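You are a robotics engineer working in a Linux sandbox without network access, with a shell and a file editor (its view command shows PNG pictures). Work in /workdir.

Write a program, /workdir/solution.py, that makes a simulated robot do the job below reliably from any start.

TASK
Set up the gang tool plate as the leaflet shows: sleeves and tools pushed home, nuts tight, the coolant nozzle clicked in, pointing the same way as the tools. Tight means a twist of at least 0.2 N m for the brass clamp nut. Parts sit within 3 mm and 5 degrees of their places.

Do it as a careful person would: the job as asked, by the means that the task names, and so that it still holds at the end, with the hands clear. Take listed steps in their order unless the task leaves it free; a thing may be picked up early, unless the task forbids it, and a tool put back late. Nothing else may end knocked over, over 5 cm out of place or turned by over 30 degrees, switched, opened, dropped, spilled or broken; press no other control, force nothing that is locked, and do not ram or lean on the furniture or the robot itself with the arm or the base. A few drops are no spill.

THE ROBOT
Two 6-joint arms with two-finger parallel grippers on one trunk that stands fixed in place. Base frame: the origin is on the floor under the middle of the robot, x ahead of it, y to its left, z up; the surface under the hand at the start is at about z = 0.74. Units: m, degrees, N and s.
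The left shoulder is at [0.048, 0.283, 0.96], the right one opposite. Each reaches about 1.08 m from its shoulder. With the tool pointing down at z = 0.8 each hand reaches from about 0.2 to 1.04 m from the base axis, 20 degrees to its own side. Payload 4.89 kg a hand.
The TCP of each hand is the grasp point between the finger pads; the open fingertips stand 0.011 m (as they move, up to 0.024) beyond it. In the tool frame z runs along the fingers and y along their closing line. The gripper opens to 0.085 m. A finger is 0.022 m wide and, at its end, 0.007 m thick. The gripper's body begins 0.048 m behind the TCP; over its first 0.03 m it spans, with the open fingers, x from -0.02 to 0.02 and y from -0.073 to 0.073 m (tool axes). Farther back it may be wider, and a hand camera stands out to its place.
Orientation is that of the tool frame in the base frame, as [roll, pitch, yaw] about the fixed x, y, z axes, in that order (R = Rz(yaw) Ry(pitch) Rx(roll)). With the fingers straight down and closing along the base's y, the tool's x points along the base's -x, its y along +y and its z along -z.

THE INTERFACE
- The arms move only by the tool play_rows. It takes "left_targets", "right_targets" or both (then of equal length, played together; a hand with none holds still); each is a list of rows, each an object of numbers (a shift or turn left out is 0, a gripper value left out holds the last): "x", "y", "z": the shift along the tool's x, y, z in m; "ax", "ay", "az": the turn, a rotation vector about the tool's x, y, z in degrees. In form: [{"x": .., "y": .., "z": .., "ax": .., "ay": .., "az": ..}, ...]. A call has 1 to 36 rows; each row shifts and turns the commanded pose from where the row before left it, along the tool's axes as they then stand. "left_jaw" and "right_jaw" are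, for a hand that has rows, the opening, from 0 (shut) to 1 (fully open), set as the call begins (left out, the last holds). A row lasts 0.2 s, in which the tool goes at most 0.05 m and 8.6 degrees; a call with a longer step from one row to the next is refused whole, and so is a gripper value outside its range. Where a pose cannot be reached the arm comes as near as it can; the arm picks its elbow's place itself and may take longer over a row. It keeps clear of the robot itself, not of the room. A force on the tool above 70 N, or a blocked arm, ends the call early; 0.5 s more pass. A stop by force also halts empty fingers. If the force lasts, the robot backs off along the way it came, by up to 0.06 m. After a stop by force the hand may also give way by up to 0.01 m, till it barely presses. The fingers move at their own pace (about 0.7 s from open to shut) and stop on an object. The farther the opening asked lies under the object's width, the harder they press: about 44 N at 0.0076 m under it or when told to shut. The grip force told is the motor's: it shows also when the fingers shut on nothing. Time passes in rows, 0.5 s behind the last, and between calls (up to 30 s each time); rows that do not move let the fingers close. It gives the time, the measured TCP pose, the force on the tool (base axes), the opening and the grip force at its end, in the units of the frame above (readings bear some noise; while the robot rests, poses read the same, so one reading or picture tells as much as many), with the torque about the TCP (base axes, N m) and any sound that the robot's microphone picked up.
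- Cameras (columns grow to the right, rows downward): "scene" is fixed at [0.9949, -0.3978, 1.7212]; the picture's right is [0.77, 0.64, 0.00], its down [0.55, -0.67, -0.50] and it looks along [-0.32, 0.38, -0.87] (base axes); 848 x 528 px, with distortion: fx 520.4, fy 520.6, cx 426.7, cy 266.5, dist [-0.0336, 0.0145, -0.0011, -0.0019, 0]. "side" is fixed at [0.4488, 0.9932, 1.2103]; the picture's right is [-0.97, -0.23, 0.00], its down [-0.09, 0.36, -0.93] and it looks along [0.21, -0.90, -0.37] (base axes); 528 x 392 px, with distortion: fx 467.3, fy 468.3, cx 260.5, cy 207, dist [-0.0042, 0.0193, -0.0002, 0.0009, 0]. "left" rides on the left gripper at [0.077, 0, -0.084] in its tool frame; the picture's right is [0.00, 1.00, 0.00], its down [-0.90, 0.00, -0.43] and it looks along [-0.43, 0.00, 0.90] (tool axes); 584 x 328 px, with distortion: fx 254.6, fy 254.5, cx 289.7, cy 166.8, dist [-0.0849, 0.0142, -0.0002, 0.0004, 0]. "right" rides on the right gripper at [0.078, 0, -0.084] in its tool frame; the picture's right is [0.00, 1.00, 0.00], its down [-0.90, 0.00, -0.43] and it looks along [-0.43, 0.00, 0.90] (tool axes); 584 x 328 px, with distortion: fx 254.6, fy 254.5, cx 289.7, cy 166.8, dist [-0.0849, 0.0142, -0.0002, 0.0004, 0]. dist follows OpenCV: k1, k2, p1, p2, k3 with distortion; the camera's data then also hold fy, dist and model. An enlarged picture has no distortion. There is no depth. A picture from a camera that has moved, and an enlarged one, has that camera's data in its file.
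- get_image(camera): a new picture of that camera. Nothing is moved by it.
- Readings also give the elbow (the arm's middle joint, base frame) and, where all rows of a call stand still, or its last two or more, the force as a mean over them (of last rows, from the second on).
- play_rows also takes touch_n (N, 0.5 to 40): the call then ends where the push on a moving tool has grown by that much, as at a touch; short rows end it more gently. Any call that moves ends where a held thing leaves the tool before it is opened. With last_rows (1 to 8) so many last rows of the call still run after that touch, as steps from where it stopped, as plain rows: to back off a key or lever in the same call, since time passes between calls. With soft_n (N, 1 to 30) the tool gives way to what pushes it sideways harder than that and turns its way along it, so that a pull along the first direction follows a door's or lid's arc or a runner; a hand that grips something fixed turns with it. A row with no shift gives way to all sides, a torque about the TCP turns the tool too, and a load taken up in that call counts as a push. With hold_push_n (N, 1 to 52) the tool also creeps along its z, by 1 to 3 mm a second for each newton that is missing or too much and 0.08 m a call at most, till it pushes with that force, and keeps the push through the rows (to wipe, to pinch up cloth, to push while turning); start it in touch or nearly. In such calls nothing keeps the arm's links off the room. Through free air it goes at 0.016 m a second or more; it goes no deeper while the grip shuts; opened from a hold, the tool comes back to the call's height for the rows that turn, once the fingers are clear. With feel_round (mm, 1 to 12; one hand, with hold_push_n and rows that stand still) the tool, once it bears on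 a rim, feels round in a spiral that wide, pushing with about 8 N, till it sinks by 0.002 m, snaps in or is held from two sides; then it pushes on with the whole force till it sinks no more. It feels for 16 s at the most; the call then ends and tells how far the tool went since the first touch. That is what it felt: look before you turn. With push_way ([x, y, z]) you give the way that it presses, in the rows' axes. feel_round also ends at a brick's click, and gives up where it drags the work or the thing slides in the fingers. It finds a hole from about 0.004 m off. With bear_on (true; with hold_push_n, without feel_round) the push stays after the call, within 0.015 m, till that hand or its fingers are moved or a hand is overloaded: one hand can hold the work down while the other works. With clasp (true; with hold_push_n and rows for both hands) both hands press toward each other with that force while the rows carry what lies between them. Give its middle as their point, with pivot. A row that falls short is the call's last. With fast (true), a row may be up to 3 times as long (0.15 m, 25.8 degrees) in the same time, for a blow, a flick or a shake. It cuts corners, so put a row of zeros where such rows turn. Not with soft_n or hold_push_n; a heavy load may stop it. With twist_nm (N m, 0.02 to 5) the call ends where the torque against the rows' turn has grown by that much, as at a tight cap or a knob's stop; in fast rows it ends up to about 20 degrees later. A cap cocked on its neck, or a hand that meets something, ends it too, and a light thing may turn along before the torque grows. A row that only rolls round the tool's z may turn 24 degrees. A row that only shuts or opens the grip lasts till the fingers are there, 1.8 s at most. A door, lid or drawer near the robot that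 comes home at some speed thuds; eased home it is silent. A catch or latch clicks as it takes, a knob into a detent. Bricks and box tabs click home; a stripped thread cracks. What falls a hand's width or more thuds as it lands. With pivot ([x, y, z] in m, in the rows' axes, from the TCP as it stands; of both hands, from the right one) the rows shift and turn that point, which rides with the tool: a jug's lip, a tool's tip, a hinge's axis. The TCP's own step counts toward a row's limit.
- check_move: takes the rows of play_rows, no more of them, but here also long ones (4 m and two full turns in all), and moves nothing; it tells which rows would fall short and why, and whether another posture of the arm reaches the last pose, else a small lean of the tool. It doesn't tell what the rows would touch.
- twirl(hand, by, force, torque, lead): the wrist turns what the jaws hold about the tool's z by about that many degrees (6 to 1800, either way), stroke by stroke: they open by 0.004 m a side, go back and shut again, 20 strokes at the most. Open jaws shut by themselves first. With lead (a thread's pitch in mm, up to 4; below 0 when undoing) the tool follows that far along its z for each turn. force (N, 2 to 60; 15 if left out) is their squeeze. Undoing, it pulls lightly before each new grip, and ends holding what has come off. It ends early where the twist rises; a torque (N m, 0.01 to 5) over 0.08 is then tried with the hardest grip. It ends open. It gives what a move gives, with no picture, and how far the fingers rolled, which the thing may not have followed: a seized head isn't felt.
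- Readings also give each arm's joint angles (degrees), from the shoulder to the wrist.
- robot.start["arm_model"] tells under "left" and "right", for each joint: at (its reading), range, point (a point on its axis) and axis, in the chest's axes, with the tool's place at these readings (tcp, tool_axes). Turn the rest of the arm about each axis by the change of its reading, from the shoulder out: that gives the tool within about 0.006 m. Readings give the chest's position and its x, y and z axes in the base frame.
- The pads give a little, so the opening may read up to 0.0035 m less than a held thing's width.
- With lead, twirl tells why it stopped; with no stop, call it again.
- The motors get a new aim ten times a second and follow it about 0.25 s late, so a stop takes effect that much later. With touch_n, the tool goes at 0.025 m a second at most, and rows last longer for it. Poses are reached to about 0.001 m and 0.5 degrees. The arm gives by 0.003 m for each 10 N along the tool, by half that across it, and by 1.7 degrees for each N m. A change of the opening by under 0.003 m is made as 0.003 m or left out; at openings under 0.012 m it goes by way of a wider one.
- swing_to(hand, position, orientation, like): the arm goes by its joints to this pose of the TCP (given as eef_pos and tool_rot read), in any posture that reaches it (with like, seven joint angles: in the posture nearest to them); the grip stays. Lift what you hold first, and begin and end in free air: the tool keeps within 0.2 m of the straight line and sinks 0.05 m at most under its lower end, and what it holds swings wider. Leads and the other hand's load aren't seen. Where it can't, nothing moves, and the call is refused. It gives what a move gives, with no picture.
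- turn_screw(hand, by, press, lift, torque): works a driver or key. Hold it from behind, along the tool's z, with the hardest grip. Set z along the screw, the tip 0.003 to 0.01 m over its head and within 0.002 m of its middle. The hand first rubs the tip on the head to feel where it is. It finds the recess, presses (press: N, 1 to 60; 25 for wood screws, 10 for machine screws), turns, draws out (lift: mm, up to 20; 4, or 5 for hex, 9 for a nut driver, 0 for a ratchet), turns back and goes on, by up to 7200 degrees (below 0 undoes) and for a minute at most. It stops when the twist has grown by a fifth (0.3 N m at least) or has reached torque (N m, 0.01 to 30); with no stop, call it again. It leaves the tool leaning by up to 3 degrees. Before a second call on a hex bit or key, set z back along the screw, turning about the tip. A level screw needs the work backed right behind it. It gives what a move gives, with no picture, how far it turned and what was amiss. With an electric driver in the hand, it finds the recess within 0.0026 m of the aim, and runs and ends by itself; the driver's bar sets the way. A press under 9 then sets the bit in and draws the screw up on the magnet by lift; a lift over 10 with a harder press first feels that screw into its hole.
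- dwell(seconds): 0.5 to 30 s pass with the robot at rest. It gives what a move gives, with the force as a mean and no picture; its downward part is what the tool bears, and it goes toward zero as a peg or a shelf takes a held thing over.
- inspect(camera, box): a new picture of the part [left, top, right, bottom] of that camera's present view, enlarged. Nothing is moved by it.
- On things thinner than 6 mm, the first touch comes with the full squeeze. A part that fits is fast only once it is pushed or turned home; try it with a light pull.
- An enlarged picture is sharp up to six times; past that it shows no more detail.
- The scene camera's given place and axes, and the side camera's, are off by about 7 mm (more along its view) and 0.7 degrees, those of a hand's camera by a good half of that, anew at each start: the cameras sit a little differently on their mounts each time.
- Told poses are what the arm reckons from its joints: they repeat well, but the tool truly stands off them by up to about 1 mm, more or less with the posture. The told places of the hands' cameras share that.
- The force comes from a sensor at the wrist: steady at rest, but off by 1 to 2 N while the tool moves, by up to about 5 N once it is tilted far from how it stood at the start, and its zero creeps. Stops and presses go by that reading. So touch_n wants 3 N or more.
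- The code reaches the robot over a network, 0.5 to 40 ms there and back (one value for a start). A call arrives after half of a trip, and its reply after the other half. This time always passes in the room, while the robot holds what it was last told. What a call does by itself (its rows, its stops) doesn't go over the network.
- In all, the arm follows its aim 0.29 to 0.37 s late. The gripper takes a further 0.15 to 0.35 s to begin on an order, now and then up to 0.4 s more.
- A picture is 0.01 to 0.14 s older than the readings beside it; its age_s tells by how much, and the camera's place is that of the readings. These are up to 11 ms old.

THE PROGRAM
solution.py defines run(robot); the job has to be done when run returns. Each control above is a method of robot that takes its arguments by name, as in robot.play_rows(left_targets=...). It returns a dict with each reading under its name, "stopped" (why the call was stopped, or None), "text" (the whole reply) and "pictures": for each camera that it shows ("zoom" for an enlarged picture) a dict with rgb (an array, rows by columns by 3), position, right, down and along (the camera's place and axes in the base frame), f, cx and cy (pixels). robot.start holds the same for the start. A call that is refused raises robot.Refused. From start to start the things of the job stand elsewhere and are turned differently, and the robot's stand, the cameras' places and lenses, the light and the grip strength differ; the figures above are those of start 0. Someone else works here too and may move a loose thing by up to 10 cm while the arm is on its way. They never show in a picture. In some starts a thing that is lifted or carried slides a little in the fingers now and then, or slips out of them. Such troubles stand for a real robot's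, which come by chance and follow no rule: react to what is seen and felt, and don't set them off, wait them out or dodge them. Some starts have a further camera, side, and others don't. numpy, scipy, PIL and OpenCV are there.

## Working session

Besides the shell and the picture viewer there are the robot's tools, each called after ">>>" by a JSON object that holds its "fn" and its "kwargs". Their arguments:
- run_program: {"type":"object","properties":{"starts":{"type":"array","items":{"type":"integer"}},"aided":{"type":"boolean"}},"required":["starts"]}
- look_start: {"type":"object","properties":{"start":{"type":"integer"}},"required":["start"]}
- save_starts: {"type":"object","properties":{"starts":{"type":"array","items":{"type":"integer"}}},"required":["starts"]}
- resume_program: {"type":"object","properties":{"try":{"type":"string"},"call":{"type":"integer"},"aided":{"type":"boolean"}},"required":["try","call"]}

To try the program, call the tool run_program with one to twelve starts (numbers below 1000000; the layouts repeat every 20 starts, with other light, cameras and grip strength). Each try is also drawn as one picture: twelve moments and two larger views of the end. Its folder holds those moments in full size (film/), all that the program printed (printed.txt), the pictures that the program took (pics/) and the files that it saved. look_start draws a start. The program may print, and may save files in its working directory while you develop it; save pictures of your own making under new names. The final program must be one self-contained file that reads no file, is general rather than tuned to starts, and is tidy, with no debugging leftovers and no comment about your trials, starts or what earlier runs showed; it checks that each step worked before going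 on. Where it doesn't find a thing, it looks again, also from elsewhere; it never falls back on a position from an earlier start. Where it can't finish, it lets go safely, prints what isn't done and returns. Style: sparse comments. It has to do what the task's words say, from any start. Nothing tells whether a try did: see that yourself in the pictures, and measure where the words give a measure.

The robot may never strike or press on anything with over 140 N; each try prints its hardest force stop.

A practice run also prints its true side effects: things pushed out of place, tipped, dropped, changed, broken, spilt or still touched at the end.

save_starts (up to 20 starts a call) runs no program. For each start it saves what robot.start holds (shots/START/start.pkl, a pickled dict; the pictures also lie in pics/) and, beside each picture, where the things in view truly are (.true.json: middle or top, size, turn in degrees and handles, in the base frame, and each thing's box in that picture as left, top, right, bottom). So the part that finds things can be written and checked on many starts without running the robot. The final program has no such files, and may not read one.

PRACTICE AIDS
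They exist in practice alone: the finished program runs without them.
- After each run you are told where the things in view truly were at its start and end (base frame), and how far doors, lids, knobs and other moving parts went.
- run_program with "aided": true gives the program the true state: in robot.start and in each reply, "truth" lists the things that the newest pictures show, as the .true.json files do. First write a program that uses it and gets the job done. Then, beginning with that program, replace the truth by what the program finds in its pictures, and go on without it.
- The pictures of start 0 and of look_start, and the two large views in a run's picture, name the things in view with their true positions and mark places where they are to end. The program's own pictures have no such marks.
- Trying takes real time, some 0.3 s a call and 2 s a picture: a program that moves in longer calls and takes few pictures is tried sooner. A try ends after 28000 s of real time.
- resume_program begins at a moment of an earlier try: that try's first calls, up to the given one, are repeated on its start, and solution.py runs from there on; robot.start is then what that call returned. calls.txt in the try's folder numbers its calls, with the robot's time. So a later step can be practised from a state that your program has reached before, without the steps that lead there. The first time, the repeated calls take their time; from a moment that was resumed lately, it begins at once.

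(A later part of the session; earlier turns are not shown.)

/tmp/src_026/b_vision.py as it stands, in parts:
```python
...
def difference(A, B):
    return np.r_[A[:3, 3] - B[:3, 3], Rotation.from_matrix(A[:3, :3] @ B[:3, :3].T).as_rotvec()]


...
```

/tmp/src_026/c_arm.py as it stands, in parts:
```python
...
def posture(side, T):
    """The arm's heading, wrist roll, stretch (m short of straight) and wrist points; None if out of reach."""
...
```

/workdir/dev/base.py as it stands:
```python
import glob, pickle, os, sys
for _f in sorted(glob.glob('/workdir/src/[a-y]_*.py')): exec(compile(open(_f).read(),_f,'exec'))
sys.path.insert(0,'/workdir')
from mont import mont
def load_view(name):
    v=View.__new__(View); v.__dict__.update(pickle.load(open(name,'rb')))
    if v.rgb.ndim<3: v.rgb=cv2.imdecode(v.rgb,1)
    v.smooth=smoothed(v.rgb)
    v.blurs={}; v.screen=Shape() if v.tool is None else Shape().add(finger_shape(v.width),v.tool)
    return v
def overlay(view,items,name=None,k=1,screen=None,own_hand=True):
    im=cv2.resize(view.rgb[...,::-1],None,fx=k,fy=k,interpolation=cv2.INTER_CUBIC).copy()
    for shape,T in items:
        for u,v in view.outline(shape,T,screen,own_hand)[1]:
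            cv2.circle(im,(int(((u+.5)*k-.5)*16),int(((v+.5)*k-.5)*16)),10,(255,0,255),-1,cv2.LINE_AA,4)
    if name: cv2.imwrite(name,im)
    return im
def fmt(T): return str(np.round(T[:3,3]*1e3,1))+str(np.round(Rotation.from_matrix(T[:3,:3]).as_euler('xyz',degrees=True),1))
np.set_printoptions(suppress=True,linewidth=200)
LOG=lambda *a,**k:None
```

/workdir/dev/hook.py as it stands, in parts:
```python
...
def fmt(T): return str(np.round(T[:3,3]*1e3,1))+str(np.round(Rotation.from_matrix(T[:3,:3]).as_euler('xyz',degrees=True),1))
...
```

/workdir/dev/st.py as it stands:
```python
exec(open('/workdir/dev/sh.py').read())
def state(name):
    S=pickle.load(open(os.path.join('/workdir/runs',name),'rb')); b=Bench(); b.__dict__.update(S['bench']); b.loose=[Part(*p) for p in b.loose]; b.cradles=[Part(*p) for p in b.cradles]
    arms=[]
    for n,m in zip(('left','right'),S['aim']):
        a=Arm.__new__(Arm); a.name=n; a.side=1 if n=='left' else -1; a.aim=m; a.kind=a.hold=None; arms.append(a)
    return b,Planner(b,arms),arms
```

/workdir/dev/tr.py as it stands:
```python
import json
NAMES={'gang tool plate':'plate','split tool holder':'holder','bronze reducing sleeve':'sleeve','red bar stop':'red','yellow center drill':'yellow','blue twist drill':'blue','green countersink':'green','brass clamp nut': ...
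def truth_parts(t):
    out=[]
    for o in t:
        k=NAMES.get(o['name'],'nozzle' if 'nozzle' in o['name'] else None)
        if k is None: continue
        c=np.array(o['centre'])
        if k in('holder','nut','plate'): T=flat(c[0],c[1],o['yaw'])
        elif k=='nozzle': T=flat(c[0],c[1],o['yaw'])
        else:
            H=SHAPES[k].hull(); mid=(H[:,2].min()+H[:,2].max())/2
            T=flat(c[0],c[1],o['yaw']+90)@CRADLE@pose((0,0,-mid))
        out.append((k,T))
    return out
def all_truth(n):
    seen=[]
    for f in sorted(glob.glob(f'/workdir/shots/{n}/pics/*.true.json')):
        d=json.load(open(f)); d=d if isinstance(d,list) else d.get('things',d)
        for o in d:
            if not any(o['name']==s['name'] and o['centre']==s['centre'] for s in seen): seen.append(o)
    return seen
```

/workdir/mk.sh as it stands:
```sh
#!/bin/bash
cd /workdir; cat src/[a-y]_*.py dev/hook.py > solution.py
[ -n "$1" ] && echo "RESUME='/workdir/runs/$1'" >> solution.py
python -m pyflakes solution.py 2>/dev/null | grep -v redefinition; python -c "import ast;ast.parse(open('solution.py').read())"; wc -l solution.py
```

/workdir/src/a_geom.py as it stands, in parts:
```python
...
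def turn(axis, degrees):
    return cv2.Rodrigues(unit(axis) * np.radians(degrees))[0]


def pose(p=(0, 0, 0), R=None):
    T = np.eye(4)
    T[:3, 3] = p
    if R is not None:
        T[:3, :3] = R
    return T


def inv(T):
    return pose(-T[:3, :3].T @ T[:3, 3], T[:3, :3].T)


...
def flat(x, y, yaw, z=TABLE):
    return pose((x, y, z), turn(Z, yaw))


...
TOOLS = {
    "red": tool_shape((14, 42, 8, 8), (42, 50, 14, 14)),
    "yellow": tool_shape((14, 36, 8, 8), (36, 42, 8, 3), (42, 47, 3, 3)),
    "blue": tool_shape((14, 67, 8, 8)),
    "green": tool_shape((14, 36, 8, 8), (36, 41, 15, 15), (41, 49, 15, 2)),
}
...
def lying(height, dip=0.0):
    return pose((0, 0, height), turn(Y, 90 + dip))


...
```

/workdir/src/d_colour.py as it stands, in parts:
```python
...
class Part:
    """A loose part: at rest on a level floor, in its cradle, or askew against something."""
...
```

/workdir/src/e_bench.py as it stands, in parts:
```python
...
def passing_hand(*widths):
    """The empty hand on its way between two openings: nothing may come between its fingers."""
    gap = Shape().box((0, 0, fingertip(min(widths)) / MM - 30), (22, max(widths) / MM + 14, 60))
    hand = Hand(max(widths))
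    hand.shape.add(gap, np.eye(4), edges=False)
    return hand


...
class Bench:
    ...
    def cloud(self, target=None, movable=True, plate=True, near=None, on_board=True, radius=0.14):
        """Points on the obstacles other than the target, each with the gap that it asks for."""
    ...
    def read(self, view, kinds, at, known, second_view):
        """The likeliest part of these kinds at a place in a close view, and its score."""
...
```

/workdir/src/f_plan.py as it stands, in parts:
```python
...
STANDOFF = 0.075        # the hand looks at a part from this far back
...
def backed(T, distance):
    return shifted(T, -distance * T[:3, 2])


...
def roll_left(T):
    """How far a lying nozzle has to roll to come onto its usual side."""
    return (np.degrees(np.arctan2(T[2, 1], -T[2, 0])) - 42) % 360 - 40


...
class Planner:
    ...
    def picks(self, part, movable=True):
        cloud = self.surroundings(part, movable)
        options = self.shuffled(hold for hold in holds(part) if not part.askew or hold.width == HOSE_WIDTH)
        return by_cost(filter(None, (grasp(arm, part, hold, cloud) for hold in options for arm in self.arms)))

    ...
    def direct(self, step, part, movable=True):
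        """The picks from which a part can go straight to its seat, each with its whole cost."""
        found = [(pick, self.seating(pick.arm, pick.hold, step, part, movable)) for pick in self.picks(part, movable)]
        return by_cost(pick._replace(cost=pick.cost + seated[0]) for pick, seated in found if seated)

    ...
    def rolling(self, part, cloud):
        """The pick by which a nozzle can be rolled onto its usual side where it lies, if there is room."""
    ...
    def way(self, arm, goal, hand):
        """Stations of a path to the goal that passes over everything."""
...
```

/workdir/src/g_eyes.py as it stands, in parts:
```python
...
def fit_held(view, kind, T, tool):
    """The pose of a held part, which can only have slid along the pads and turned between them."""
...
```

```bash
cd /workdir && export OMP_NUM_THREADS=1; cat > /tmp/t1.py <<'EOF'
exec(open('/workdir/dev/st.py').read())
import time
b,pl,arms=state('026_start60/state_769.pkl')
print([ (p.kind,fmt(p.T)) for p in b.loose], fmt(arms[0].aim))
part=[p for p in b.loose if p.kind=='nozzle'][0]
pick=pl.direct(('nozzle',0),part)[0]; print(pick.arm.name,fmt(pick.T))
t=time.time(); print([fmt(T) for T in pl.way(arms[0],backed(pick.T,STANDOFF),passing_hand(0.021,0.05))],time.time()-t)
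# hose-up
T=flat(0.5575,0.3494,144.3)@lying(0.0156,11.6)@pose(R=turn(Z,168.6)); p=Part('nozzle',T); b.loose=[p]
t=time.time(); d=pl.direct(('nozzle',0),p); print('direct',[(round(x.cost,2),x.arm.name,fmt(x.T),x.hold.width) for x in d[:3]],time.time()-t)
r=pl.rolling(p,b.cloud(p,near=p.middle)); print('roll',r and (r.arm.name,fmt(r.T),r.opening), roll_left(T))
for f in sorted(glob.glob('/workdir/runs/026_*/*_held.pkl')):
    v=load_view(f); k,T=v.extra['scene']['held'][0]
    if k in('nozzle',) or (k in TOOLS and v.extra['args'][1]<0.7):
        T2,s=fit_held(v,k,T,v.tool); d2=difference(inv(v.tool)@T2,inv(v.tool)@T); o=v.extra['args']
        print(f[14:-9],k,'old %.2f'%o[1],(o[2][:3]*1e3).round(1),np.degrees(o[2][3:]).round(1),'-> %.2f'%s,(d2[:3]*1e3).round(1),np.degrees(d2[3:]).round(1))
EOF
python /tmp/t1.py; (python dev/mock.py 3 1 0.003 0.01 2>&1 | tail -3) & (python dev/mock.py 0 2 0.003 0.01 2>&1 | tail -3); wait
```

```text
[('nozzle', '[553.9 336.6 750. ][  89.5    9.  -125. ]')] [443.1 324.  826.8][-172.4   52.9 -120.8]
left [529.9 353.4 765.1][180. -45. -35.]
['[443.1 324.  865. ][-172.4   52.9 -120.8]', '[486.4 383.8 843.3][180. -45. -35.]', '[486.4 383.8 818.1][180. -45. -35.]'] 0.0185697078704834
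direct [] 0.23205018043518066
roll ('left', '[493.6 398.1 789.3][180.   15.   53.1]', 0.027999999999999997) 86.59999999983137
026_start41/101 blue old 0.65 [ 0.2 -0.3  0.1] [-0.  -0.1 -0.1] -> 0.65 [ 0.2 -0.3  0.1] [-0.  -0.1 -0.1]
026_start41/102 blue old 0.70 [0.3 0.1 0.1] [ 0.  -0.2 -0.1] -> 0.70 [0.3 0.1 0.1] [ 0.  -0.2 -0.1]
026_start41/203 nozzle old 0.87 [ 0.1  0.1 -0.1] [ 0. -0.  0.] -> 0.87 [ 0.1  0.1 -0.1] [ 0. -0.  0.]
026_start41/206 nozzle old 0.89 [ 3.3 -0.1 -0.8] [ 0.3 10.9  0.5] -> 0.80 [ 1.  -0.1  1. ] [-0.  0.  0.]
026_start41/208 nozzle old 0.89 [-0.1  0.2  0. ] [ 0.1 -0.  -0.1] -> 0.89 [-0.1  0.2  0. ] [ 0.1 -0.  -0.1]
026_start41/213 nozzle old 0.87 [-0.2 -0.1  2.4] [0.2 5.4 0.3] -> 0.64 [-0. -0. -0.] [ 0.1 -0.1 -0. ]
026_start41/215 nozzle old 0.81 [ 0.2 -0.1  0.2] [ 0.  0. -0.] -> 0.81 [ 0.2 -0.1  0.2] [ 0.  0. -0.]
026_start56/093 red old 0.66 [ 0.5 -0.2  0.1] [-0.  -0.  -0.1] -> 0.66 [ 0.5 -0.2  0.1] [-0.  -0.  -0.1]
026_start56/106 blue old 0.65 [-0.1 -0.2  0.1] [ 0.  -0.1  0.3] -> 0.65 [-0.1 -0.2  0.1] [ 0.  -0.1  0.3]
026_start56/107 blue old 0.64 [ 0.5 -0.   0.2] [ 0.  -0.1  0. ] -> 0.64 [ 0.5 -0.   0.2] [ 0.  -0.1  0. ]
026_start56/114 green old 0.70 [ 0.2 -0.1  0.1] [-0.  -0.1  0.2] -> 0.70 [ 0.2 -0.1  0.1] [-0.  -0.1  0.2]
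026_start56/205 nozzle old 0.82 [0.6 0.1 0.2] [0.  0.3 0. ] -> 0.82 [0.6 0.1 0.2] [0.  0.3 0. ]
026_start56/209 nozzle old 0.66 [0.3 0.  0.4] [ 0. -0. -0.] -> 0.66 [0.3 0.  0.4] [ 0. -0. -0.]
026_start60/085 red old 0.52 [-0.4 -0.1 -0.1] [ 0.  -0.   0.1] -> 0.52 [-0.4 -0.1 -0.1] [ 0.  -0.   0.1]
026_start60/092 yellow old 0.49 [-0.1  0.1  0. ] [ 0.  -0.  -0.1] -> 0.49 [-0.1  0.1  0. ] [ 0.  -0.  -0.1]
026_start60/098 blue old 0.63 [-0.1 -0.   0.1] [ 0.  -0.2 -0. ] -> 0.63 [-0.1 -0.   0.1] [ 0.  -0.2 -0. ]
026_start60/099 blue old 0.51 [-0.4  0.1 -0. ] [ 0. -0. -0.] -> 0.51 [-0.4  0.1 -0. ] [ 0. -0. -0.]
026_start60/105 green old 0.64 [-0.2  0.1  0.1] [ 0. -0. -0.] -> 0.64 [-0.2  0.1  0.1] [ 0. -0. -0.]
026_start60/106 green old 0.60 [-0.1  0.2 -0. ] [ 0. -0.  0.] -> 0.60 [-0.1  0.2 -0. ] [ 0. -0.  0.]
026_start62/135 yellow old 0.67 [-0.1  0.4  0. ] [ 0.  -0.  -0.1] -> 0.67 [-0.1  0.4  0. ] [ 0.  -0.  -0.1]
026_start62/141 blue old 0.67 [-0.4 -0.2  0.1] [ 0.  -0.1  0.1] -> 0.67 [-0.4 -0.2  0.1] [ 0.  -0.1  0.1]
026_start62/239 nozzle old 0.83 [ 3.5  0.  -3.9] [0.2 8.9 0.3] -> 0.75 [-0.5 -0.  -0.5] [-0. -0.  0.]
026_start62/241 nozzle old 0.93 [-3.2  0.1  2.6] [-0.1 -6.6 -0. ] -> 0.61 [-0.1 -0.   0.1] [ 0.   0.1 -0. ]
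026_start62/259 nozzle old 0.74 [-0.1 -0.  -0. ] [-0.1  0.   0.1] -> 0.74 [-0.1 -0.  -0. ] [-0.1  0.   0.1]
026_start64/093 red old 0.65 [0.4 0.2 0.1] [0.  0.  0.1] -> 0.65 [0.4 0.2 0.1] [0.  0.  0.1]
026_start64/106 blue old 0.68 [ 0.1 -0.2  0.1] [-0.  -0.1  0.1] -> 0.68 [ 0.1 -0.2  0.1] [-0.  -0.1  0.1]
026_start65/087 red old 0.63 [ 0.9 -0.1  0.2] [-0.  -0.   0.2] -> 0.63 [ 0.9 -0.1  0.2] [-0.  -0.   0.2]
026_start65/101 blue old 0.67 [-0.  -0.   0.1] [ 0.  -0.1 -0.1] -> 0.67 [-0.  -0.   0.1] [ 0.  -0.1 -0.1]
026_start65/201 nozzle old 0.66 [0.2 0.  0.1] [-0.7 -0.  -0.8] -> 0.66 [0.2 0.  0.1] [-0.7 -0.  -0.8]
026_start67/108 blue old 0.64 [ 0.1 -0.   0.1] [ 0.  -0.1  0.1] -> 0.64 [ 0.1 -0.   0.1] [ 0.  -0.1  0.1]
026_start67/109 blue old 0.64 [0.1 0.  0. ] [ 0.  -0.1 -0. ] -> 0.64 [0.1 0.  0. ] [ 0.  -0.1 -0. ]
026_start67/206 nozzle old 0.92 [-0.3 -0.  -0. ] [-0.   0.  -0.1] -> 0.92 [-0.3 -0.  -0. ] [-0.   0.  -0.1]
026_start67/209 nozzle old 0.76 [0.1 0.  0. ] [-0. -0.  0.] -> 0.76 [0.1 0.  0. ] [-0. -0.  0.]
026_start71/091 red old 0.69 [0.1 0.1 0.1] [-0.  -0.1  0. ] -> 0.69 [0.1 0.1 0.1] [-0.  -0.1  0. ]
026_start71/098 yellow old 0.67 [ 0.4 -0.3  0.1] [-0. -0.  0.] -> 0.67 [ 0.4 -0.3  0.1] [-0. -0.  0.]
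026_start71/104 blue old 0.66 [-0.4 -0.2  0.1] [-0.  -0.1  0.1] -> 0.66 [-0.4 -0.2  0.1] [-0.  -0.1  0.1]
026_start71/202 nozzle old 0.84 [-0.3  0.   0.1] [ 0.2 -0.1 -0. ] -> 0.84 [-0.3  0.   0.1] [ 0.2 -0.1 -0. ]
026_start71/205 nozzle old 0.66 [ 0.  -0.1  0.1] [-0.1  0.   0.1] -> 0.66 [ 0.  -0.1  0.1] [-0.1  0.   0.1]
026_start74/112 red old 0.69 [-0.8  0.2 -0.1] [0.  0.1 0.1] -> 0.69 [-0.8  0.2 -0.1] [0.  0.1 0.1]
026_start74/125 blue old 0.69 [-0.4 -0.3 -0. ] [-0. -0.  0.] -> 0.69 [-0.4 -0.3 -0. ] [-0. -0.  0.]
026_start74/225 nozzle old 0.82 [-0.3 -0.3 -0.3] [-0.2 -0.   0.2] -> 0.82 [-0.3 -0.3 -0.3] [-0.2 -0.   0.2]
026_start78/098 blue old 0.64 [-0.6  0.2  0. ] [ 0.  -0.1 -0.1] -> 0.64 [-0.6  0.2  0. ] [ 0.  -0.1 -0.1]
026_start78/099 blue old 0.48 [0.3 0.1 0.1] [ 0.  -0.1 -0. ] -> 0.48 [0.3 0.1 0.1] [ 0.  -0.1 -0. ]
026_start78/105 green old 0.62 [-0.5  0.3  0. ] [-0.  -0.  -0.1] -> 0.62 [-0.5  0.3  0. ] [-0.  -0.  -0.1]
026_start78/106 green old 0.61 [0.1 0.1 0.1] [0. 0. 0.] -> 0.61 [0.1 0.1 0.1] [0. 0. 0.]
026_start78/196 nozzle old 0.75 [-0.5  0.3 -0.1] [-0. -0.  0.] -> 0.75 [-0.5  0.3 -0.1] [-0. -0.  0.]
026_start78/199 nozzle old 0.90 [-2.1 -0.1  3.5] [0.1 0.3 0.4] -> 0.65 [-0.2 -0.  -0.2] [ 0.  -0.1 -0. ]
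026_start78/201 nozzle old 0.90 [-0.3  0.1 -0.2] [ 0.1  0.1 -0.1] -> 0.90 [-0.3  0.1 -0.2] [ 0.1  0.1 -0.1]
026_start78/203 nozzle old 0.89 [0.  0.2 0.1] [ 0.1  0.1 -0.1] -> 0.89 [0.  0.2 0.1] [ 0.1  0.1 -0.1]
026_start78/205 nozzle old 0.88 [-0.1 -0.  -0.1] [-0.   0.1  0. ] -> 0.88 [-0.1 -0.  -0.1] [-0.   0.1  0. ]
026_start78/207 nozzle old 0.89 [-0.1 -0.3 -0.2] [-0.1  0.1  0.1] -> 0.89 [-0.1 -0.3 -0.2] [-0.1  0.1  0.1]
026_start78/212 nozzle old 0.91 [-1.6 -0.1  3.9] [-0.   0.9 -0.1] -> 0.65 [ 0.2 -0.2  0.1] [-0.  -0.1  0. ]
026_start78/214 nozzle old 0.90 [-0.2 -0.1 -0.1] [-0. -0.  0.] -> 0.90 [-0.2 -0.1 -0.1] [-0. -0.  0.]
026_start79/085 red old 0.65 [ 0.1  0.3 -0.1] [-0.   0.  -0.1] -> 0.65 [ 0.1  0.3 -0.1] [-0.   0.  -0.1]
026_start79/086 red old 0.70 [-0.   0.2 -0. ] [0.  0.  0.2] -> 0.70 [-0.   0.2 -0. ] [0.  0.  0.2]
026_start79/093 yellow old 0.68 [ 0.3 -0.1  0.1] [ 0. -0.  0.] -> 0.68 [ 0.3 -0.1  0.1] [ 0. -0.  0.]
026_start79/099 blue old 0.65 [-0.3  0.4 -0.1] [-0.   0.   0.1] -> 0.65 [-0.3  0.4 -0.1] [-0.   0.   0.1]
026_start79/100 blue old 0.53 [0.4 0.  0.1] [-0.  -0.1  0.2] -> 0.53 [0.4 0.  0.1] [-0.  -0.1  0.2]
026_start79/107 green old 0.49 [0.6 0.  0. ] [ 0.  -0.1  0.1] -> 0.49 [0.6 0.  0. ] [ 0.  -0.1  0.1]
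026_start79/200 nozzle old 0.78 [ 0.1  0.1 -0.2] [-0.  -0.1  0.1] -> 0.78 [ 0.1  0.1 -0.2] [-0.  -0.1  0.1]
026_start79/203 nozzle old 0.82 [-0.4  0.1  3.9] [-0.6  3.7 -0.8] -> 0.63 [0.9 0.  0.9] [-0.  0.  0.]
026_start79/205 nozzle old 0.86 [-0.  -0.1 -0. ] [ 0.1  0.  -0.1] -> 0.86 [-0.  -0.1 -0. ] [ 0.1  0.  -0.1]
026_start79/210 nozzle old 0.71 [-0.1  0.  -0.1] [ 0.  0. -0.] -> 0.71 [-0.1  0.  -0.1] [ 0.  0. -0.]
The gang tool plate is set up.
calls 677 t 1174.0000000000161 real 184 fail {'hol0': 0.3, 'sle0': 1, 'stage': 0.5, 'noz0': 0.3}
layout 3 on 17 {}
The gang tool plate is set up.
calls 745 t 1234.800000000013 real 228 fail {'hol0': 0.3, 'sle3': 1.3, 'yel1': 1, 'gre3': 1, 'stage': 0.5, 'nut1': 1}
layout 0 on 17 {}
```

```bash
cd /workdir && export OMP_NUM_THREADS=1; cat > /tmp/t1.py <<'EOF'
exec(open('/workdir/dev/st.py').read())
import time
b,pl,arms=state('026_start60/state_769.pkl')
part=[p for p in b.loose if p.kind=='nozzle'][0]
print(posture(1,arms[0].aim)[:3])
for pick in pl.picks(part):
    if pick.arm.name!='left': continue
    t=time.time()
    try: w=pl.way(arms[0],backed(pick.T,STANDOFF),passing_hand(0.021,0.05)); r=len(w),[fmt(T) for T in w[1:-2]]
    except Trouble as e: r=e
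    if not isinstance(r,tuple) or r[0]>3: print(fmt(pick.T),np.round(posture(1,pick.T)[:3],2),r,'%.1f'%(time.time()-t))
EOF
python /tmp/t1.py
```

```text
(np.float64(-21.266552395454635), np.float64(65.7686290017743), np.float64(0.5781854700017505))
[532.8 351.3 766.3][180.  30. 145.] [ 21.11 -52.15   0.56] (5, ['[383.1 324.  865. ][ 180.    -0.  -124.5]', '[442.1 372.8 844. ][180.  -0. 145.]']) 0.2
[476.9 361.5 766. ][180.    0.   49.4] [  10.57 -141.17    0.51] (5, ['[383.1 324.  865. ][ 180.    -0.  -124.5]', '[416.9 361.5 843.1][-180.    -0.    49.4]']) 0.2
[475.5 359.9 766.7][180.   -7.   49.4] [   7.57 -138.38    0.53] (5, ['[383.1 324.  865. ][ 180.    -0.  -124.5]', '[409.6 352.9 843.8][180.    0.   49.4]']) 0.2
[478.3 363.1 766.7][180.    7.   49.4] [  13.27 -144.07    0.49] (5, ['[383.1 324.  865. ][ 180.    -0.  -124.5]', '[424.2 370.1 843.8][180.   -0.   49.4]']) 0.2
[474.  358.1 767.1][180.  -15.   49.4] [   3.8  -135.39    0.55] (5, ['[383.1 324.  865. ][ 180.    -0.  -124.5]', '[401.3 343.3 844.3][180.    0.   49.4]']) 0.2
[479.9 364.9 767.1][180.   15.   49.4] [  15.98 -147.48    0.47] (5, ['[383.1 324.  865. ][ 180.    -0.  -124.5]', '[432.5 379.7 844.3][180.   -0.   49.4]']) 0.2
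[471.2 354.9 766.5][180.  -30.   49.4] [  -3.91 -130.7     0.57] (5, ['[383.1 324.  865. ][ 180.    -0.  -124.5]', '[386.8 326.4 844. ][180.    0.   49.4]']) 0.2
[482.6 368.1 766.5][180.   30.   49.4] [  20.02 -154.      0.42] (5, ['[383.1 324.  865. ][ 180.    -0.  -124.5]', '[447.  396.6 844. ][180.   -0.   49.4]']) 0.2
[468.9 352.1 765.2][180.  -45.   49.4] [ -11.59 -128.09    0.57] (5, ['[383.1 324.  865. ][ 180.    -0.  -124.5]', '[374.4 311.8 843.3][180.    0.   49.4]']) 0.3
```

```bash
cd /workdir && grep -l "detour roll" runs/02[0-9]_*/log.txt | tr '\n' ' '; ./mk.sh; echo "ONLY=('nozzle',); MAXFAIL=6; LIMIT=2000" >> solution.py
```

```text
runs/020_start0/log.txt runs/020_start20/log.txt runs/021_start20/log.txt runs/025_start57/log.txt runs/026_start60/log.txt 2645 solution.py
```

>>> {"fn": "run_program", "kwargs": {"starts": [60,0,20,57,17,37,56,62,78,79]}}

```text
start 60: the program ran to its end; ended at 198 s after 140 calls; force stops 0; side effects: none; picture: runs/027_start60/film.png
truly, at the start (base frame, m): gang tool plate middle [0.76, 0.013, 0.775], turned 70.0 degrees; split tool holder middle [0.776, 0.276, 0.76], turned 31.0 degrees; bronze reducing sleeve middle [0.75, -0.215, 0.77], turned -91.0 degrees; red bar stop middle [0.62, -0.326, 0.77], turned -91.0 degrees; split tool holder middle [0.523, 0.173, 0.76], turned -91.0 degrees; bronze reducing sleeve middle [0.749, -0.271, 0.77], turned -91.0 degrees; yellow center drill middle [0.622, -0.214, 0.77], turned -91.0 degrees; split tool holder middle [0.501, 0.364, 0.76], turned 135.0 degrees; bronze reducing sleeve middle [0.749, -0.327, 0.77], turned -91.0 degrees; blue twist drill middle [0.61, -0.382, 0.77], turned -91.0 degrees; split tool holder middle [0.89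, 0.494, 0.76], turned 122.0 degrees; bronze reducing sleeve middle [0.748, -0.383, 0.77], turned -91.0 degrees; green countersink middle [0.621, -0.27, 0.77], turned -91.0 degrees; brass clamp nut middle [0.621, -0.148, 0.748], turned -86.0 degrees; brass clamp nut middle [0.891, 0.427, 0.748], turned 61.0 degrees; brass clamp nut middle [0.683, 0.274, 0.748], turned -33.0 degrees
truly, at the end (base frame, m): gang tool plate middle [0.76, 0.013, 0.775], turned 70.0 degrees; split tool holder middle [0.776, 0.276, 0.76], turned 31.0 degrees; bronze reducing sleeve middle [0.75, -0.215, 0.77], turned -91.0 degrees; red bar stop middle [0.62, -0.326, 0.77], turned -91.0 degrees; split tool holder middle [0.523, 0.173, 0.76], turned -91.0 degrees; bronze reducing sleeve middle [0.749, -0.271, 0.77], turned -91.0 degrees; yellow center drill middle [0.622, -0.214, 0.77], turned -91.0 degrees; split tool holder middle [0.501, 0.364, 0.76], turned 135.0 degrees; bronze reducing sleeve middle [0.749, -0.327, 0.77], turned -91.0 degrees; blue twist drill middle [0.61, -0.382, 0.77], turned -91.0 degrees; split tool holder middle [0.89, 0.494, 0.76], turned 122.0 degrees; bronze reducing sleeve middle [0.748, -0.383, 0.77], turned -91.0 degrees; green countersink middle [0.621, -0.27, 0.77], turned -91.0 degrees; brass clamp nut middle [0.621, -0.148, 0.748], turned -86.0 degrees; brass clamp nut middle [0.891, 0.427, 0.748], turned 61.0 degrees; brass clamp nut middle [0.683, 0.274, 0.748], turned -33.0 degrees
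The gang tool plate is set up.
calls 140 t 197.7 real 327 fail {'stage': 0.5, 'noz0': 0.9}

start 0: the program ran to its end; ended at 447 s after 289 calls; force stops 0; side effects: none; picture: runs/027_start0/film.png
truly, at the start (base frame, m): gang tool plate middle [0.76, 0.013, 0.775], turned 70.0 degrees; split tool holder middle [0.776, 0.276, 0.76], turned 31.0 degrees; bronze reducing sleeve middle [0.75, -0.216, 0.77], turned -91.0 degrees; red bar stop middle [0.619, -0.326, 0.77], turned -91.0 degrees; split tool holder middle [0.523, 0.173, 0.76], turned -91.0 degrees; bronze reducing sleeve middle [0.749, -0.272, 0.77], turned -91.0 degrees; yellow center drill middle [0.622, -0.214, 0.77], turned -91.0 degrees; split tool holder middle [0.501, 0.364, 0.76], turned 135.0 degrees; bronze reducing sleeve middle [0.748, -0.328, 0.77], turned -91.0 degrees; blue twist drill middle [0.61, -0.382, 0.77], turned -91.0 degrees; split tool holder middle [0.89, 0.493, 0.76], turned 122.0 degrees; bronze reducing sleeve middle [0.748, -0.384, 0.77], turned -91.0 degrees; green countersink middle [0.62, -0.27, 0.77], turned -91.0 degrees; brass clamp nut middle [0.621, -0.149, 0.748], turned -86.0 degrees; brass clamp nut middle [0.892, 0.427, 0.748], turned 61.0 degrees; brass clamp nut middle [0.683, 0.274, 0.748], turned -33.0 degrees
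truly, at the end (base frame, m): gang tool plate middle [0.76, 0.013, 0.775], turned 70.0 degrees; split tool holder middle [0.695, 0.175, 0.76], turned 30.0 degrees; bronze reducing sleeve middle [0.75, -0.216, 0.77], turned -91.0 degrees; red bar stop middle [0.619, -0.326, 0.77], turned -91.0 degrees; split tool holder middle [0.523, 0.173, 0.76], turned -91.0 degrees; bronze reducing sleeve middle [0.749, -0.272, 0.77], turned -91.0 degrees; yellow center drill middle [0.622, -0.214, 0.77], turned -91.0 degrees; split tool holder middle [0.5, 0.32, 0.76], turned 164.0 degrees; bronze reducing sleeve middle [0.748, -0.328, 0.77], turned -91.0 degrees; blue twist drill middle [0.61, -0.382, 0.77], turned -91.0 degrees; split tool holder middle [0.89, 0.493, 0.76], turned 122.0 degrees; bronze reducing sleeve middle [0.748, -0.384, 0.77], turned -91.0 degrees; green countersink middle [0.62, -0.27, 0.77], turned -91.0 degrees; brass clamp nut middle [0.621, -0.149, 0.748], turned -86.0 degrees; brass clamp nut middle [0.892, 0.427, 0.748], turned 61.0 degrees; brass clamp nut middle [0.683, 0.274, 0.748], turned -33.0 degrees
dev limit
Not done: nozzle 1
calls 289 t 446.7 real 582 fail {'stage': 0.5, 'noz0': 104.5}

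start 20: the program ran to its end; ended at 447 s after 269 calls; force stops 0; side effects: none; picture: runs/027_start20/film.png
truly, at the start (base frame, m): gang tool plate middle [0.76, 0.013, 0.775], turned 70.0 degrees; split tool holder middle [0.776, 0.276, 0.76], turned 31.0 degrees; bronze reducing sleeve middle [0.75, -0.216, 0.77], turned -91.0 degrees; red bar stop middle [0.619, -0.326, 0.77], turned -91.0 degrees; split tool holder middle [0.523, 0.173, 0.76], turned -91.0 degrees; bronze reducing sleeve middle [0.749, -0.272, 0.77], turned -91.0 degrees; yellow center drill middle [0.622, -0.214, 0.77], turned -91.0 degrees; split tool holder middle [0.501, 0.364, 0.76], turned 135.0 degrees; bronze reducing sleeve middle [0.748, -0.328, 0.77], turned -91.0 degrees; blue twist drill middle [0.61, -0.382, 0.77], turned -91.0 degrees; split tool holder middle [0.89, 0.493, 0.76], turned 122.0 degrees; bronze reducing sleeve middle [0.748, -0.384, 0.77], turned -91.0 degrees; green countersink middle [0.62, -0.27, 0.77], turned -91.0 degrees; brass clamp nut middle [0.621, -0.149, 0.748], turned -86.0 degrees; brass clamp nut middle [0.892, 0.427, 0.748], turned 61.0 degrees; brass clamp nut middle [0.683, 0.274, 0.748], turned -33.0 degrees
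truly, at the end (base frame, m): gang tool plate middle [0.76, 0.013, 0.775], turned 70.0 degrees; split tool holder middle [0.771, 0.323, 0.76], turned 30.0 degrees; bronze reducing sleeve middle [0.75, -0.216, 0.77], turned -91.0 degrees; red bar stop middle [0.619, -0.326, 0.77], turned -91.0 degrees; split tool holder middle [0.523, 0.173, 0.76], turned -91.0 degrees; bronze reducing sleeve middle [0.749, -0.272, 0.77], turned -91.0 degrees; yellow center drill middle [0.622, -0.214, 0.77], turned -91.0 degrees; split tool holder middle [0.497, 0.424, 0.76], turned 120.0 degrees; bronze reducing sleeve middle [0.748, -0.328, 0.77], turned -91.0 degrees; blue twist drill middle [0.61, -0.382, 0.77], turned -91.0 degrees; split tool holder middle [0.89, 0.493, 0.76], turned 122.0 degrees; bronze reducing sleeve middle [0.748, -0.384, 0.77], turned -91.0 degrees; green countersink middle [0.62, -0.27, 0.77], turned -91.0 degrees; brass clamp nut middle [0.621, -0.149, 0.748], turned -86.0 degrees; brass clamp nut middle [0.892, 0.427, 0.748], turned 61.0 degrees; brass clamp nut middle [0.683, 0.274, 0.748], turned -33.0 degrees
The gang tool plate is set up.
calls 269 t 446.7 real 594 fail {'stage': 0.5, 'noz0': 2.4}

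start 57: the program ran to its end; ended at 413 s after 250 calls; force stops 0; side effects: none; picture: runs/027_start57/film.png
truly, at the start (base frame, m): gang tool plate middle [0.713, -0.036, 0.775], turned -91.0 degrees; split tool holder middle [0.511, 0.062, 0.76], turned 65.0 degrees; bronze reducing sleeve middle [0.768, -0.26, 0.77], turned -90.0 degrees; red bar stop middle [0.639, -0.371, 0.77], turned -90.0 degrees; split tool holder middle [0.431, 0.208, 0.76], turned -27.0 degrees; bronze reducing sleeve middle [0.768, -0.316, 0.77], turned -90.0 degrees; yellow center drill middle [0.641, -0.259, 0.77], turned -90.0 degrees; split tool holder middle [0.643, 0.259, 0.76], turned 122.0 degrees; bronze reducing sleeve middle [0.768, -0.372, 0.77], turned -90.0 degrees; blue twist drill middle [0.629, -0.427, 0.77], turned -90.0 degrees; split tool holder middle [0.507, 0.192, 0.76], turned -158.0 degrees; bronze reducing sleeve middle [0.767, -0.428, 0.77], turned -90.0 degrees; green countersink middle [0.639, -0.315, 0.77], turned -90.0 degrees; brass clamp nut middle [0.62, -0.075, 0.748], turned -126.0 degrees; brass clamp nut middle [0.512, -0.167, 0.748], turned -75.0 degrees; brass clamp nut middle [0.666, 0.192, 0.748], turned 3.0 degrees
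truly, at the end (base frame, m): gang tool plate middle [0.713, -0.036, 0.775], turned -91.0 degrees; split tool holder middle [0.511, 0.062, 0.76], turned 65.0 degrees; bronze reducing sleeve middle [0.768, -0.26, 0.77], turned -90.0 degrees; red bar stop middle [0.639, -0.371, 0.77], turned -90.0 degrees; split tool holder middle [0.431, 0.208, 0.76], turned -27.0 degrees; bronze reducing sleeve middle [0.768, -0.316, 0.77], turned -90.0 degrees; yellow center drill middle [0.641, -0.259, 0.77], turned -90.0 degrees; split tool holder middle [0.643, 0.259, 0.76], turned 122.0 degrees; bronze reducing sleeve middle [0.768, -0.372, 0.77], turned -90.0 degrees; blue twist drill middle [0.629, -0.427, 0.77], turned -90.0 degrees; split tool holder middle [0.507, 0.192, 0.76], turned -158.0 degrees; bronze reducing sleeve middle [0.767, -0.428, 0.77], turned -90.0 degrees; green countersink middle [0.639, -0.315, 0.77], turned -90.0 degrees; brass clamp nut middle [0.62, -0.075, 0.748], turned -126.0 degrees; brass clamp nut middle [0.512, -0.167, 0.748], turned -75.0 degrees; brass clamp nut middle [0.666, 0.192, 0.748], turned 3.0 degrees
The gang tool plate is set up.
calls 250 t 413.1 real 586 fail {'stage': 0.5, 'noz0': 4.3}

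start 17: the program ran to its end; ended at 304 s after 213 calls; force stops 0; side effects: none; picture: runs/027_start17/film.png
truly, at the start (base frame, m): gang tool plate middle [0.713, -0.036, 0.775], turned -91.0 degrees; split tool holder middle [0.511, 0.062, 0.76], turned 65.0 degrees; bronze reducing sleeve middle [0.768, -0.26, 0.77], turned -90.0 degrees; red bar stop middle [0.639, -0.371, 0.77], turned -90.0 degrees; split tool holder middle [0.431, 0.208, 0.76], turned -27.0 degrees; bronze reducing sleeve middle [0.768, -0.316, 0.77], turned -90.0 degrees; yellow center drill middle [0.641, -0.259, 0.77], turned -90.0 degrees; split tool holder middle [0.643, 0.259, 0.76], turned 122.0 degrees; bronze reducing sleeve middle [0.768, -0.372, 0.77], turned -90.0 degrees; blue twist drill middle [0.629, -0.427, 0.77], turned -90.0 degrees; split tool holder middle [0.507, 0.192, 0.76], turned -158.0 degrees; bronze reducing sleeve middle [0.767, -0.428, 0.77], turned -90.0 degrees; green countersink middle [0.639, -0.315, 0.77], turned -90.0 degrees; brass clamp nut middle [0.62, -0.075, 0.748], turned -126.0 degrees; brass clamp nut middle [0.512, -0.167, 0.748], turned -75.0 degrees; brass clamp nut middle [0.666, 0.192, 0.748], turned 3.0 degrees
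truly, at the end (base frame, m): gang tool plate middle [0.713, -0.036, 0.775], turned -91.0 degrees; split tool holder middle [0.511, 0.062, 0.76], turned 65.0 degrees; bronze reducing sleeve middle [0.768, -0.26, 0.77], turned -90.0 degrees; red bar stop middle [0.639, -0.371, 0.77], turned -90.0 degrees; split tool holder middle [0.431, 0.208, 0.76], turned -27.0 degrees; bronze reducing sleeve middle [0.768, -0.316, 0.77], turned -90.0 degrees; yellow center drill middle [0.641, -0.259, 0.77], turned -90.0 degrees; split tool holder middle [0.643, 0.259, 0.76], turned 122.0 degrees; bronze reducing sleeve middle [0.768, -0.372, 0.77], turned -90.0 degrees; blue twist drill middle [0.629, -0.427, 0.77], turned -90.0 degrees; split tool holder middle [0.507, 0.192, 0.76], turned -158.0 degrees; bronze reducing sleeve middle [0.767, -0.428, 0.77], turned -90.0 degrees; green countersink middle [0.639, -0.315, 0.77], turned -90.0 degrees; brass clamp nut middle [0.62, -0.075, 0.748], turned -126.0 degrees; brass clamp nut middle [0.512, -0.167, 0.748], turned -75.0 degrees; brass clamp nut middle [0.666, 0.192, 0.748], turned 3.0 degrees
The gang tool plate is set up.
calls 213 t 303.9 real 440 fail {'stage': 0.5, 'noz0': 3.3}

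start 37: the program ran to its end; ended at 245 s after 155 calls; force stops 0; side effects: none; picture: runs/027_start37/film.png
truly, at the start (base frame, m): gang tool plate middle [0.713, -0.036, 0.775], turned -91.0 degrees; split tool holder middle [0.511, 0.062, 0.76], turned 65.0 degrees; bronze reducing sleeve middle [0.768, -0.26, 0.77], turned -90.0 degrees; red bar stop middle [0.639, -0.371, 0.77], turned -90.0 degrees; split tool holder middle [0.431, 0.208, 0.76], turned -27.0 degrees; bronze reducing sleeve middle [0.768, -0.316, 0.77], turned -90.0 degrees; yellow center drill middle [0.641, -0.259, 0.77], turned -90.0 degrees; split tool holder middle [0.643, 0.259, 0.76], turned 122.0 degrees; bronze reducing sleeve middle [0.768, -0.372, 0.77], turned -90.0 degrees; blue twist drill middle [0.629, -0.427, 0.77], turned -90.0 degrees; split tool holder middle [0.507, 0.192, 0.76], turned -158.0 degrees; bronze reducing sleeve middle [0.767, -0.428, 0.77], turned -90.0 degrees; green countersink middle [0.639, -0.315, 0.77], turned -90.0 degrees; brass clamp nut middle [0.62, -0.075, 0.748], turned -126.0 degrees; brass clamp nut middle [0.512, -0.167, 0.748], turned -75.0 degrees; brass clamp nut middle [0.666, 0.192, 0.748], turned 3.0 degrees
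truly, at the end (base frame, m): gang tool plate middle [0.713, -0.036, 0.775], turned -91.0 degrees; split tool holder middle [0.511, 0.062, 0.76], turned 65.0 degrees; bronze reducing sleeve middle [0.768, -0.26, 0.77], turned -90.0 degrees; red bar stop middle [0.639, -0.371, 0.77], turned -90.0 degrees; split tool holder middle [0.431, 0.208, 0.76], turned -27.0 degrees; bronze reducing sleeve middle [0.768, -0.316, 0.77], turned -90.0 degrees; yellow center drill middle [0.641, -0.259, 0.77], turned -90.0 degrees; split tool holder middle [0.643, 0.259, 0.76], turned 122.0 degrees; bronze reducing sleeve middle [0.768, -0.372, 0.77], turned -90.0 degrees; blue twist drill middle [0.629, -0.427, 0.77], turned -90.0 degrees; split tool holder middle [0.507, 0.192, 0.76], turned -158.0 degrees; bronze reducing sleeve middle [0.767, -0.428, 0.77], turned -90.0 degrees; green countersink middle [0.639, -0.315, 0.77], turned -90.0 degrees; brass clamp nut middle [0.62, -0.075, 0.748], turned -126.0 degrees; brass clamp nut middle [0.512, -0.167, 0.748], turned -75.0 degrees; brass clamp nut middle [0.666, 0.192, 0.748], turned 3.0 degrees
The gang tool plate is set up.
calls 155 t 245.1 real 388 fail {'stage': 0.5, 'noz0': 1.3}

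start 56: the program ran to its end; ended at 187 s after 129 calls; force stops 0; side effects: none; picture: runs/027_start56/film.png
truly, at the start (base frame, m): gang tool plate middle [0.524, 0.165, 0.775], turned -18.0 degrees; split tool holder middle [0.746, 0.076, 0.76], turned 28.0 degrees; bronze reducing sleeve middle [0.684, -0.091, 0.77], turned -107.0 degrees; red bar stop middle [0.528, -0.159, 0.77], turned -107.0 degrees; split tool holder middle [0.572, 0.337, 0.76], turned -130.0 degrees; bronze reducing sleeve middle [0.668, -0.144, 0.77], turned -107.0 degrees; yellow center drill middle [0.562, -0.053, 0.77], turned -107.0 degrees; split tool holder middle [0.43, 0.333, 0.76], turned 140.0 degrees; bronze reducing sleeve middle [0.651, -0.198, 0.77], turned -107.0 degrees; blue twist drill middle [0.503, -0.21, 0.77], turned -107.0 degrees; split tool holder middle [0.816, 0.446, 0.76], turned -119.0 degrees; bronze reducing sleeve middle [0.635, -0.251, 0.77], turned -107.0 degrees; green countersink middle [0.545, -0.106, 0.77], turned -107.0 degrees; brass clamp nut middle [0.79, 0.344, 0.748], turned -58.0 degrees; brass clamp nut middle [0.539, 0.409, 0.748], turned -123.0 degrees; brass clamp nut middle [0.578, 0.466, 0.748], turned 19.0 degrees
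truly, at the end (base frame, m): gang tool plate middle [0.561, 0.176, 0.775], turned -48.0 degrees; split tool holder middle [0.746, 0.076, 0.76], turned 28.0 degrees; bronze reducing sleeve middle [0.684, -0.091, 0.77], turned -107.0 degrees; red bar stop middle [0.528, -0.159, 0.77], turned -107.0 degrees; split tool holder middle [0.572, 0.337, 0.76], turned -130.0 degrees; bronze reducing sleeve middle [0.668, -0.144, 0.77], turned -107.0 degrees; yellow center drill middle [0.562, -0.053, 0.77], turned -107.0 degrees; split tool holder middle [0.43, 0.333, 0.76], turned 140.0 degrees; bronze reducing sleeve middle [0.651, -0.198, 0.77], turned -107.0 degrees; blue twist drill middle [0.503, -0.21, 0.77], turned -107.0 degrees; split tool holder middle [0.816, 0.446, 0.76], turned -119.0 degrees; bronze reducing sleeve middle [0.635, -0.251, 0.77], turned -107.0 degrees; green countersink middle [0.545, -0.106, 0.77], turned -107.0 degrees; brass clamp nut middle [0.79, 0.344, 0.748], turned -58.0 degrees; brass clamp nut middle [0.539, 0.409, 0.748], turned -123.0 degrees; brass clamp nut middle [0.578, 0.466, 0.748], turned 19.0 degrees
The gang tool plate is set up.
calls 129 t 187.3 real 311 fail {'stage': 0.5, 'noz0': 0.6}

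start 62: the program ran to its end; ended at 131 s after 95 calls; force stops 0; side effects: none; picture: runs/027_start62/film.png
truly, at the start (base frame, m): gang tool plate middle [0.605, 0.028, 0.775], turned 172.0 degrees; split tool holder middle [0.773, 0.201, 0.76], turned -57.0 degrees; bronze reducing sleeve middle [0.735, -0.136, 0.77], turned -89.0 degrees; red bar stop middle [0.607, -0.249, 0.77], turned -89.0 degrees; split tool holder middle [0.689, 0.249, 0.76], turned -44.0 degrees; bronze reducing sleeve middle [0.736, -0.192, 0.77], turned -89.0 degrees; yellow center drill middle [0.607, -0.137, 0.77], turned -89.0 degrees; split tool holder middle [0.651, 0.361, 0.76], turned 54.0 degrees; bronze reducing sleeve middle [0.736, -0.248, 0.77], turned -89.0 degrees; blue twist drill middle [0.599, -0.305, 0.77], turned -89.0 degrees; split tool holder middle [0.561, 0.513, 0.76], turned -161.0 degrees; bronze reducing sleeve middle [0.737, -0.304, 0.77], turned -89.0 degrees; green countersink middle [0.607, -0.193, 0.77], turned -89.0 degrees; brass clamp nut middle [0.589, 0.245, 0.748], turned 109.0 degrees; brass clamp nut middle [0.58, 0.391, 0.748], turned 66.0 degrees; brass clamp nut middle [0.419, 0.409, 0.748], turned -70.0 degrees
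truly, at the end (base frame, m): gang tool plate middle [0.605, 0.028, 0.775], turned 172.0 degrees; split tool holder middle [0.773, 0.201, 0.76], turned -57.0 degrees; bronze reducing sleeve middle [0.735, -0.136, 0.77], turned -89.0 degrees; red bar stop middle [0.607, -0.249, 0.77], turned -89.0 degrees; split tool holder middle [0.689, 0.249, 0.76], turned -44.0 degrees; bronze reducing sleeve middle [0.736, -0.192, 0.77], turned -89.0 degrees; yellow center drill middle [0.607, -0.137, 0.77], turned -89.0 degrees; split tool holder middle [0.651, 0.361, 0.76], turned 54.0 degrees; bronze reducing sleeve middle [0.736, -0.248, 0.77], turned -89.0 degrees; blue twist drill middle [0.599, -0.305, 0.77], turned -89.0 degrees; split tool holder middle [0.561, 0.513, 0.76], turned -161.0 degrees; bronze reducing sleeve middle [0.737, -0.304, 0.77], turned -89.0 degrees; green countersink middle [0.607, -0.193, 0.77], turned -89.0 degrees; brass clamp nut middle [0.589, 0.245, 0.748], turned 109.0 degrees; brass clamp nut middle [0.58, 0.391, 0.748], turned 66.0 degrees; brass clamp nut middle [0.419, 0.409, 0.748], turned -70.0 degrees
The gang tool plate is set up.
calls 95 t 131.2 real 232 fail {'stage': 0.5}

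start 78: the program ran to its end; ended at 265 s after 174 calls; force stops 0; side effects: none; picture: runs/027_start78/film.png
truly, at the start (base frame, m): gang tool plate middle [0.77, 0.072, 0.775], turned -88.0 degrees; split tool holder middle [0.552, 0.187, 0.76], turned 61.0 degrees; bronze reducing sleeve middle [0.741, -0.164, 0.77], turned -100.0 degrees; red bar stop middle [0.595, -0.253, 0.77], turned -100.0 degrees; split tool holder middle [0.592, 0.329, 0.76], turned 123.0 degrees; bronze reducing sleeve middle [0.731, -0.219, 0.77], turned -100.0 degrees; yellow center drill middle [0.615, -0.143, 0.77], turned -100.0 degrees; split tool holder middle [0.644, 0.181, 0.76], turned -39.0 degrees; bronze reducing sleeve middle [0.722, -0.274, 0.77], turned -100.0 degrees; blue twist drill middle [0.577, -0.307, 0.77], turned -100.0 degrees; split tool holder middle [0.576, 0.486, 0.76], turned -107.0 degrees; bronze reducing sleeve middle [0.713, -0.33, 0.77], turned -100.0 degrees; green countersink middle [0.605, -0.198, 0.77], turned -100.0 degrees; brass clamp nut middle [0.71, 0.375, 0.748], turned -95.0 degrees; brass clamp nut middle [0.519, 0.407, 0.748], turned -137.0 degrees; brass clamp nut middle [0.798, 0.314, 0.748], turned 73.0 degrees
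truly, at the end (base frame, m): gang tool plate middle [0.77, 0.072, 0.775], turned -88.0 degrees; split tool holder middle [0.552, 0.187, 0.76], turned 61.0 degrees; bronze reducing sleeve middle [0.741, -0.164, 0.77], turned -100.0 degrees; red bar stop middle [0.595, -0.253, 0.77], turned -100.0 degrees; split tool holder middle [0.592, 0.329, 0.76], turned 123.0 degrees; bronze reducing sleeve middle [0.731, -0.219, 0.77], turned -100.0 degrees; yellow center drill middle [0.615, -0.143, 0.77], turned -100.0 degrees; split tool holder middle [0.644, 0.181, 0.76], turned -39.0 degrees; bronze reducing sleeve middle [0.722, -0.274, 0.77], turned -100.0 degrees; blue twist drill middle [0.577, -0.307, 0.77], turned -100.0 degrees; split tool holder middle [0.576, 0.486, 0.76], turned -107.0 degrees; bronze reducing sleeve middle [0.713, -0.33, 0.77], turned -100.0 degrees; green countersink middle [0.605, -0.198, 0.77], turned -100.0 degrees; brass clamp nut middle [0.71, 0.375, 0.748], turned -95.0 degrees; brass clamp nut middle [0.519, 0.407, 0.748], turned -137.0 degrees; brass clamp nut middle [0.798, 0.314, 0.748], turned 73.0 degrees
The gang tool plate is set up.
calls 174 t 264.7 real 407 fail {'stage': 0.5, 'noz0': 1.6}

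start 79: the program ran to its end; ended at 160 s after 119 calls; force stops 0; side effects: none; picture: runs/027_start79/film.png
truly, at the start (base frame, m): gang tool plate middle [0.811, -0.063, 0.775], turned -93.0 degrees; split tool holder middle [0.627, -0.076, 0.76], turned 11.0 degrees; bronze reducing sleeve middle [0.774, -0.287, 0.77], turned -66.0 degrees; red bar stop middle [0.703, -0.442, 0.77], turned -66.0 degrees; split tool holder middle [0.861, 0.18, 0.76], turned 155.0 degrees; bronze reducing sleeve middle [0.797, -0.338, 0.77], turned -66.0 degrees; yellow center drill middle [0.658, -0.34, 0.77], turned -66.0 degrees; split tool holder middle [0.995, 0.219, 0.76], turned 25.0 degrees; bronze reducing sleeve middle [0.82, -0.389, 0.77], turned -66.0 degrees; blue twist drill middle [0.718, -0.497, 0.77], turned -66.0 degrees; split tool holder middle [0.51, 0.215, 0.76], turned -169.0 degrees; bronze reducing sleeve middle [0.843, -0.44, 0.77], turned -66.0 degrees; green countersink middle [0.68, -0.391, 0.77], turned -66.0 degrees; brass clamp nut middle [0.733, -0.127, 0.748], turned 50.0 degrees; brass clamp nut middle [0.722, -0.02, 0.748], turned 129.0 degrees; brass clamp nut middle [0.775, 0.231, 0.748], turned 174.0 degrees
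truly, at the end (base frame, m): gang tool plate middle [0.811, -0.063, 0.775], turned -93.0 degrees; split tool holder middle [0.627, -0.076, 0.76], turned 11.0 degrees; bronze reducing sleeve middle [0.774, -0.287, 0.77], turned -66.0 degrees; red bar stop middle [0.703, -0.442, 0.77], turned -66.0 degrees; split tool holder middle [0.861, 0.18, 0.76], turned 155.0 degrees; bronze reducing sleeve middle [0.797, -0.338, 0.77], turned -66.0 degrees; yellow center drill middle [0.658, -0.34, 0.77], turned -66.0 degrees; split tool holder middle [0.995, 0.219, 0.76], turned 25.0 degrees; bronze reducing sleeve middle [0.82, -0.389, 0.77], turned -66.0 degrees; blue twist drill middle [0.718, -0.497, 0.77], turned -66.0 degrees; split tool holder middle [0.51, 0.215, 0.76], turned -169.0 degrees; bronze reducing sleeve middle [0.843, -0.44, 0.77], turned -66.0 degrees; green countersink middle [0.68, -0.391, 0.77], turned -66.0 degrees; brass clamp nut middle [0.733, -0.127, 0.748], turned 50.0 degrees; brass clamp nut middle [0.722, -0.02, 0.748], turned 129.0 degrees; brass clamp nut middle [0.775, 0.231, 0.748], turned 174.0 degrees
The gang tool plate is set up.
calls 119 t 160.0 real 276 fail {'stage': 0.5, 'noz0': 0.3}
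```

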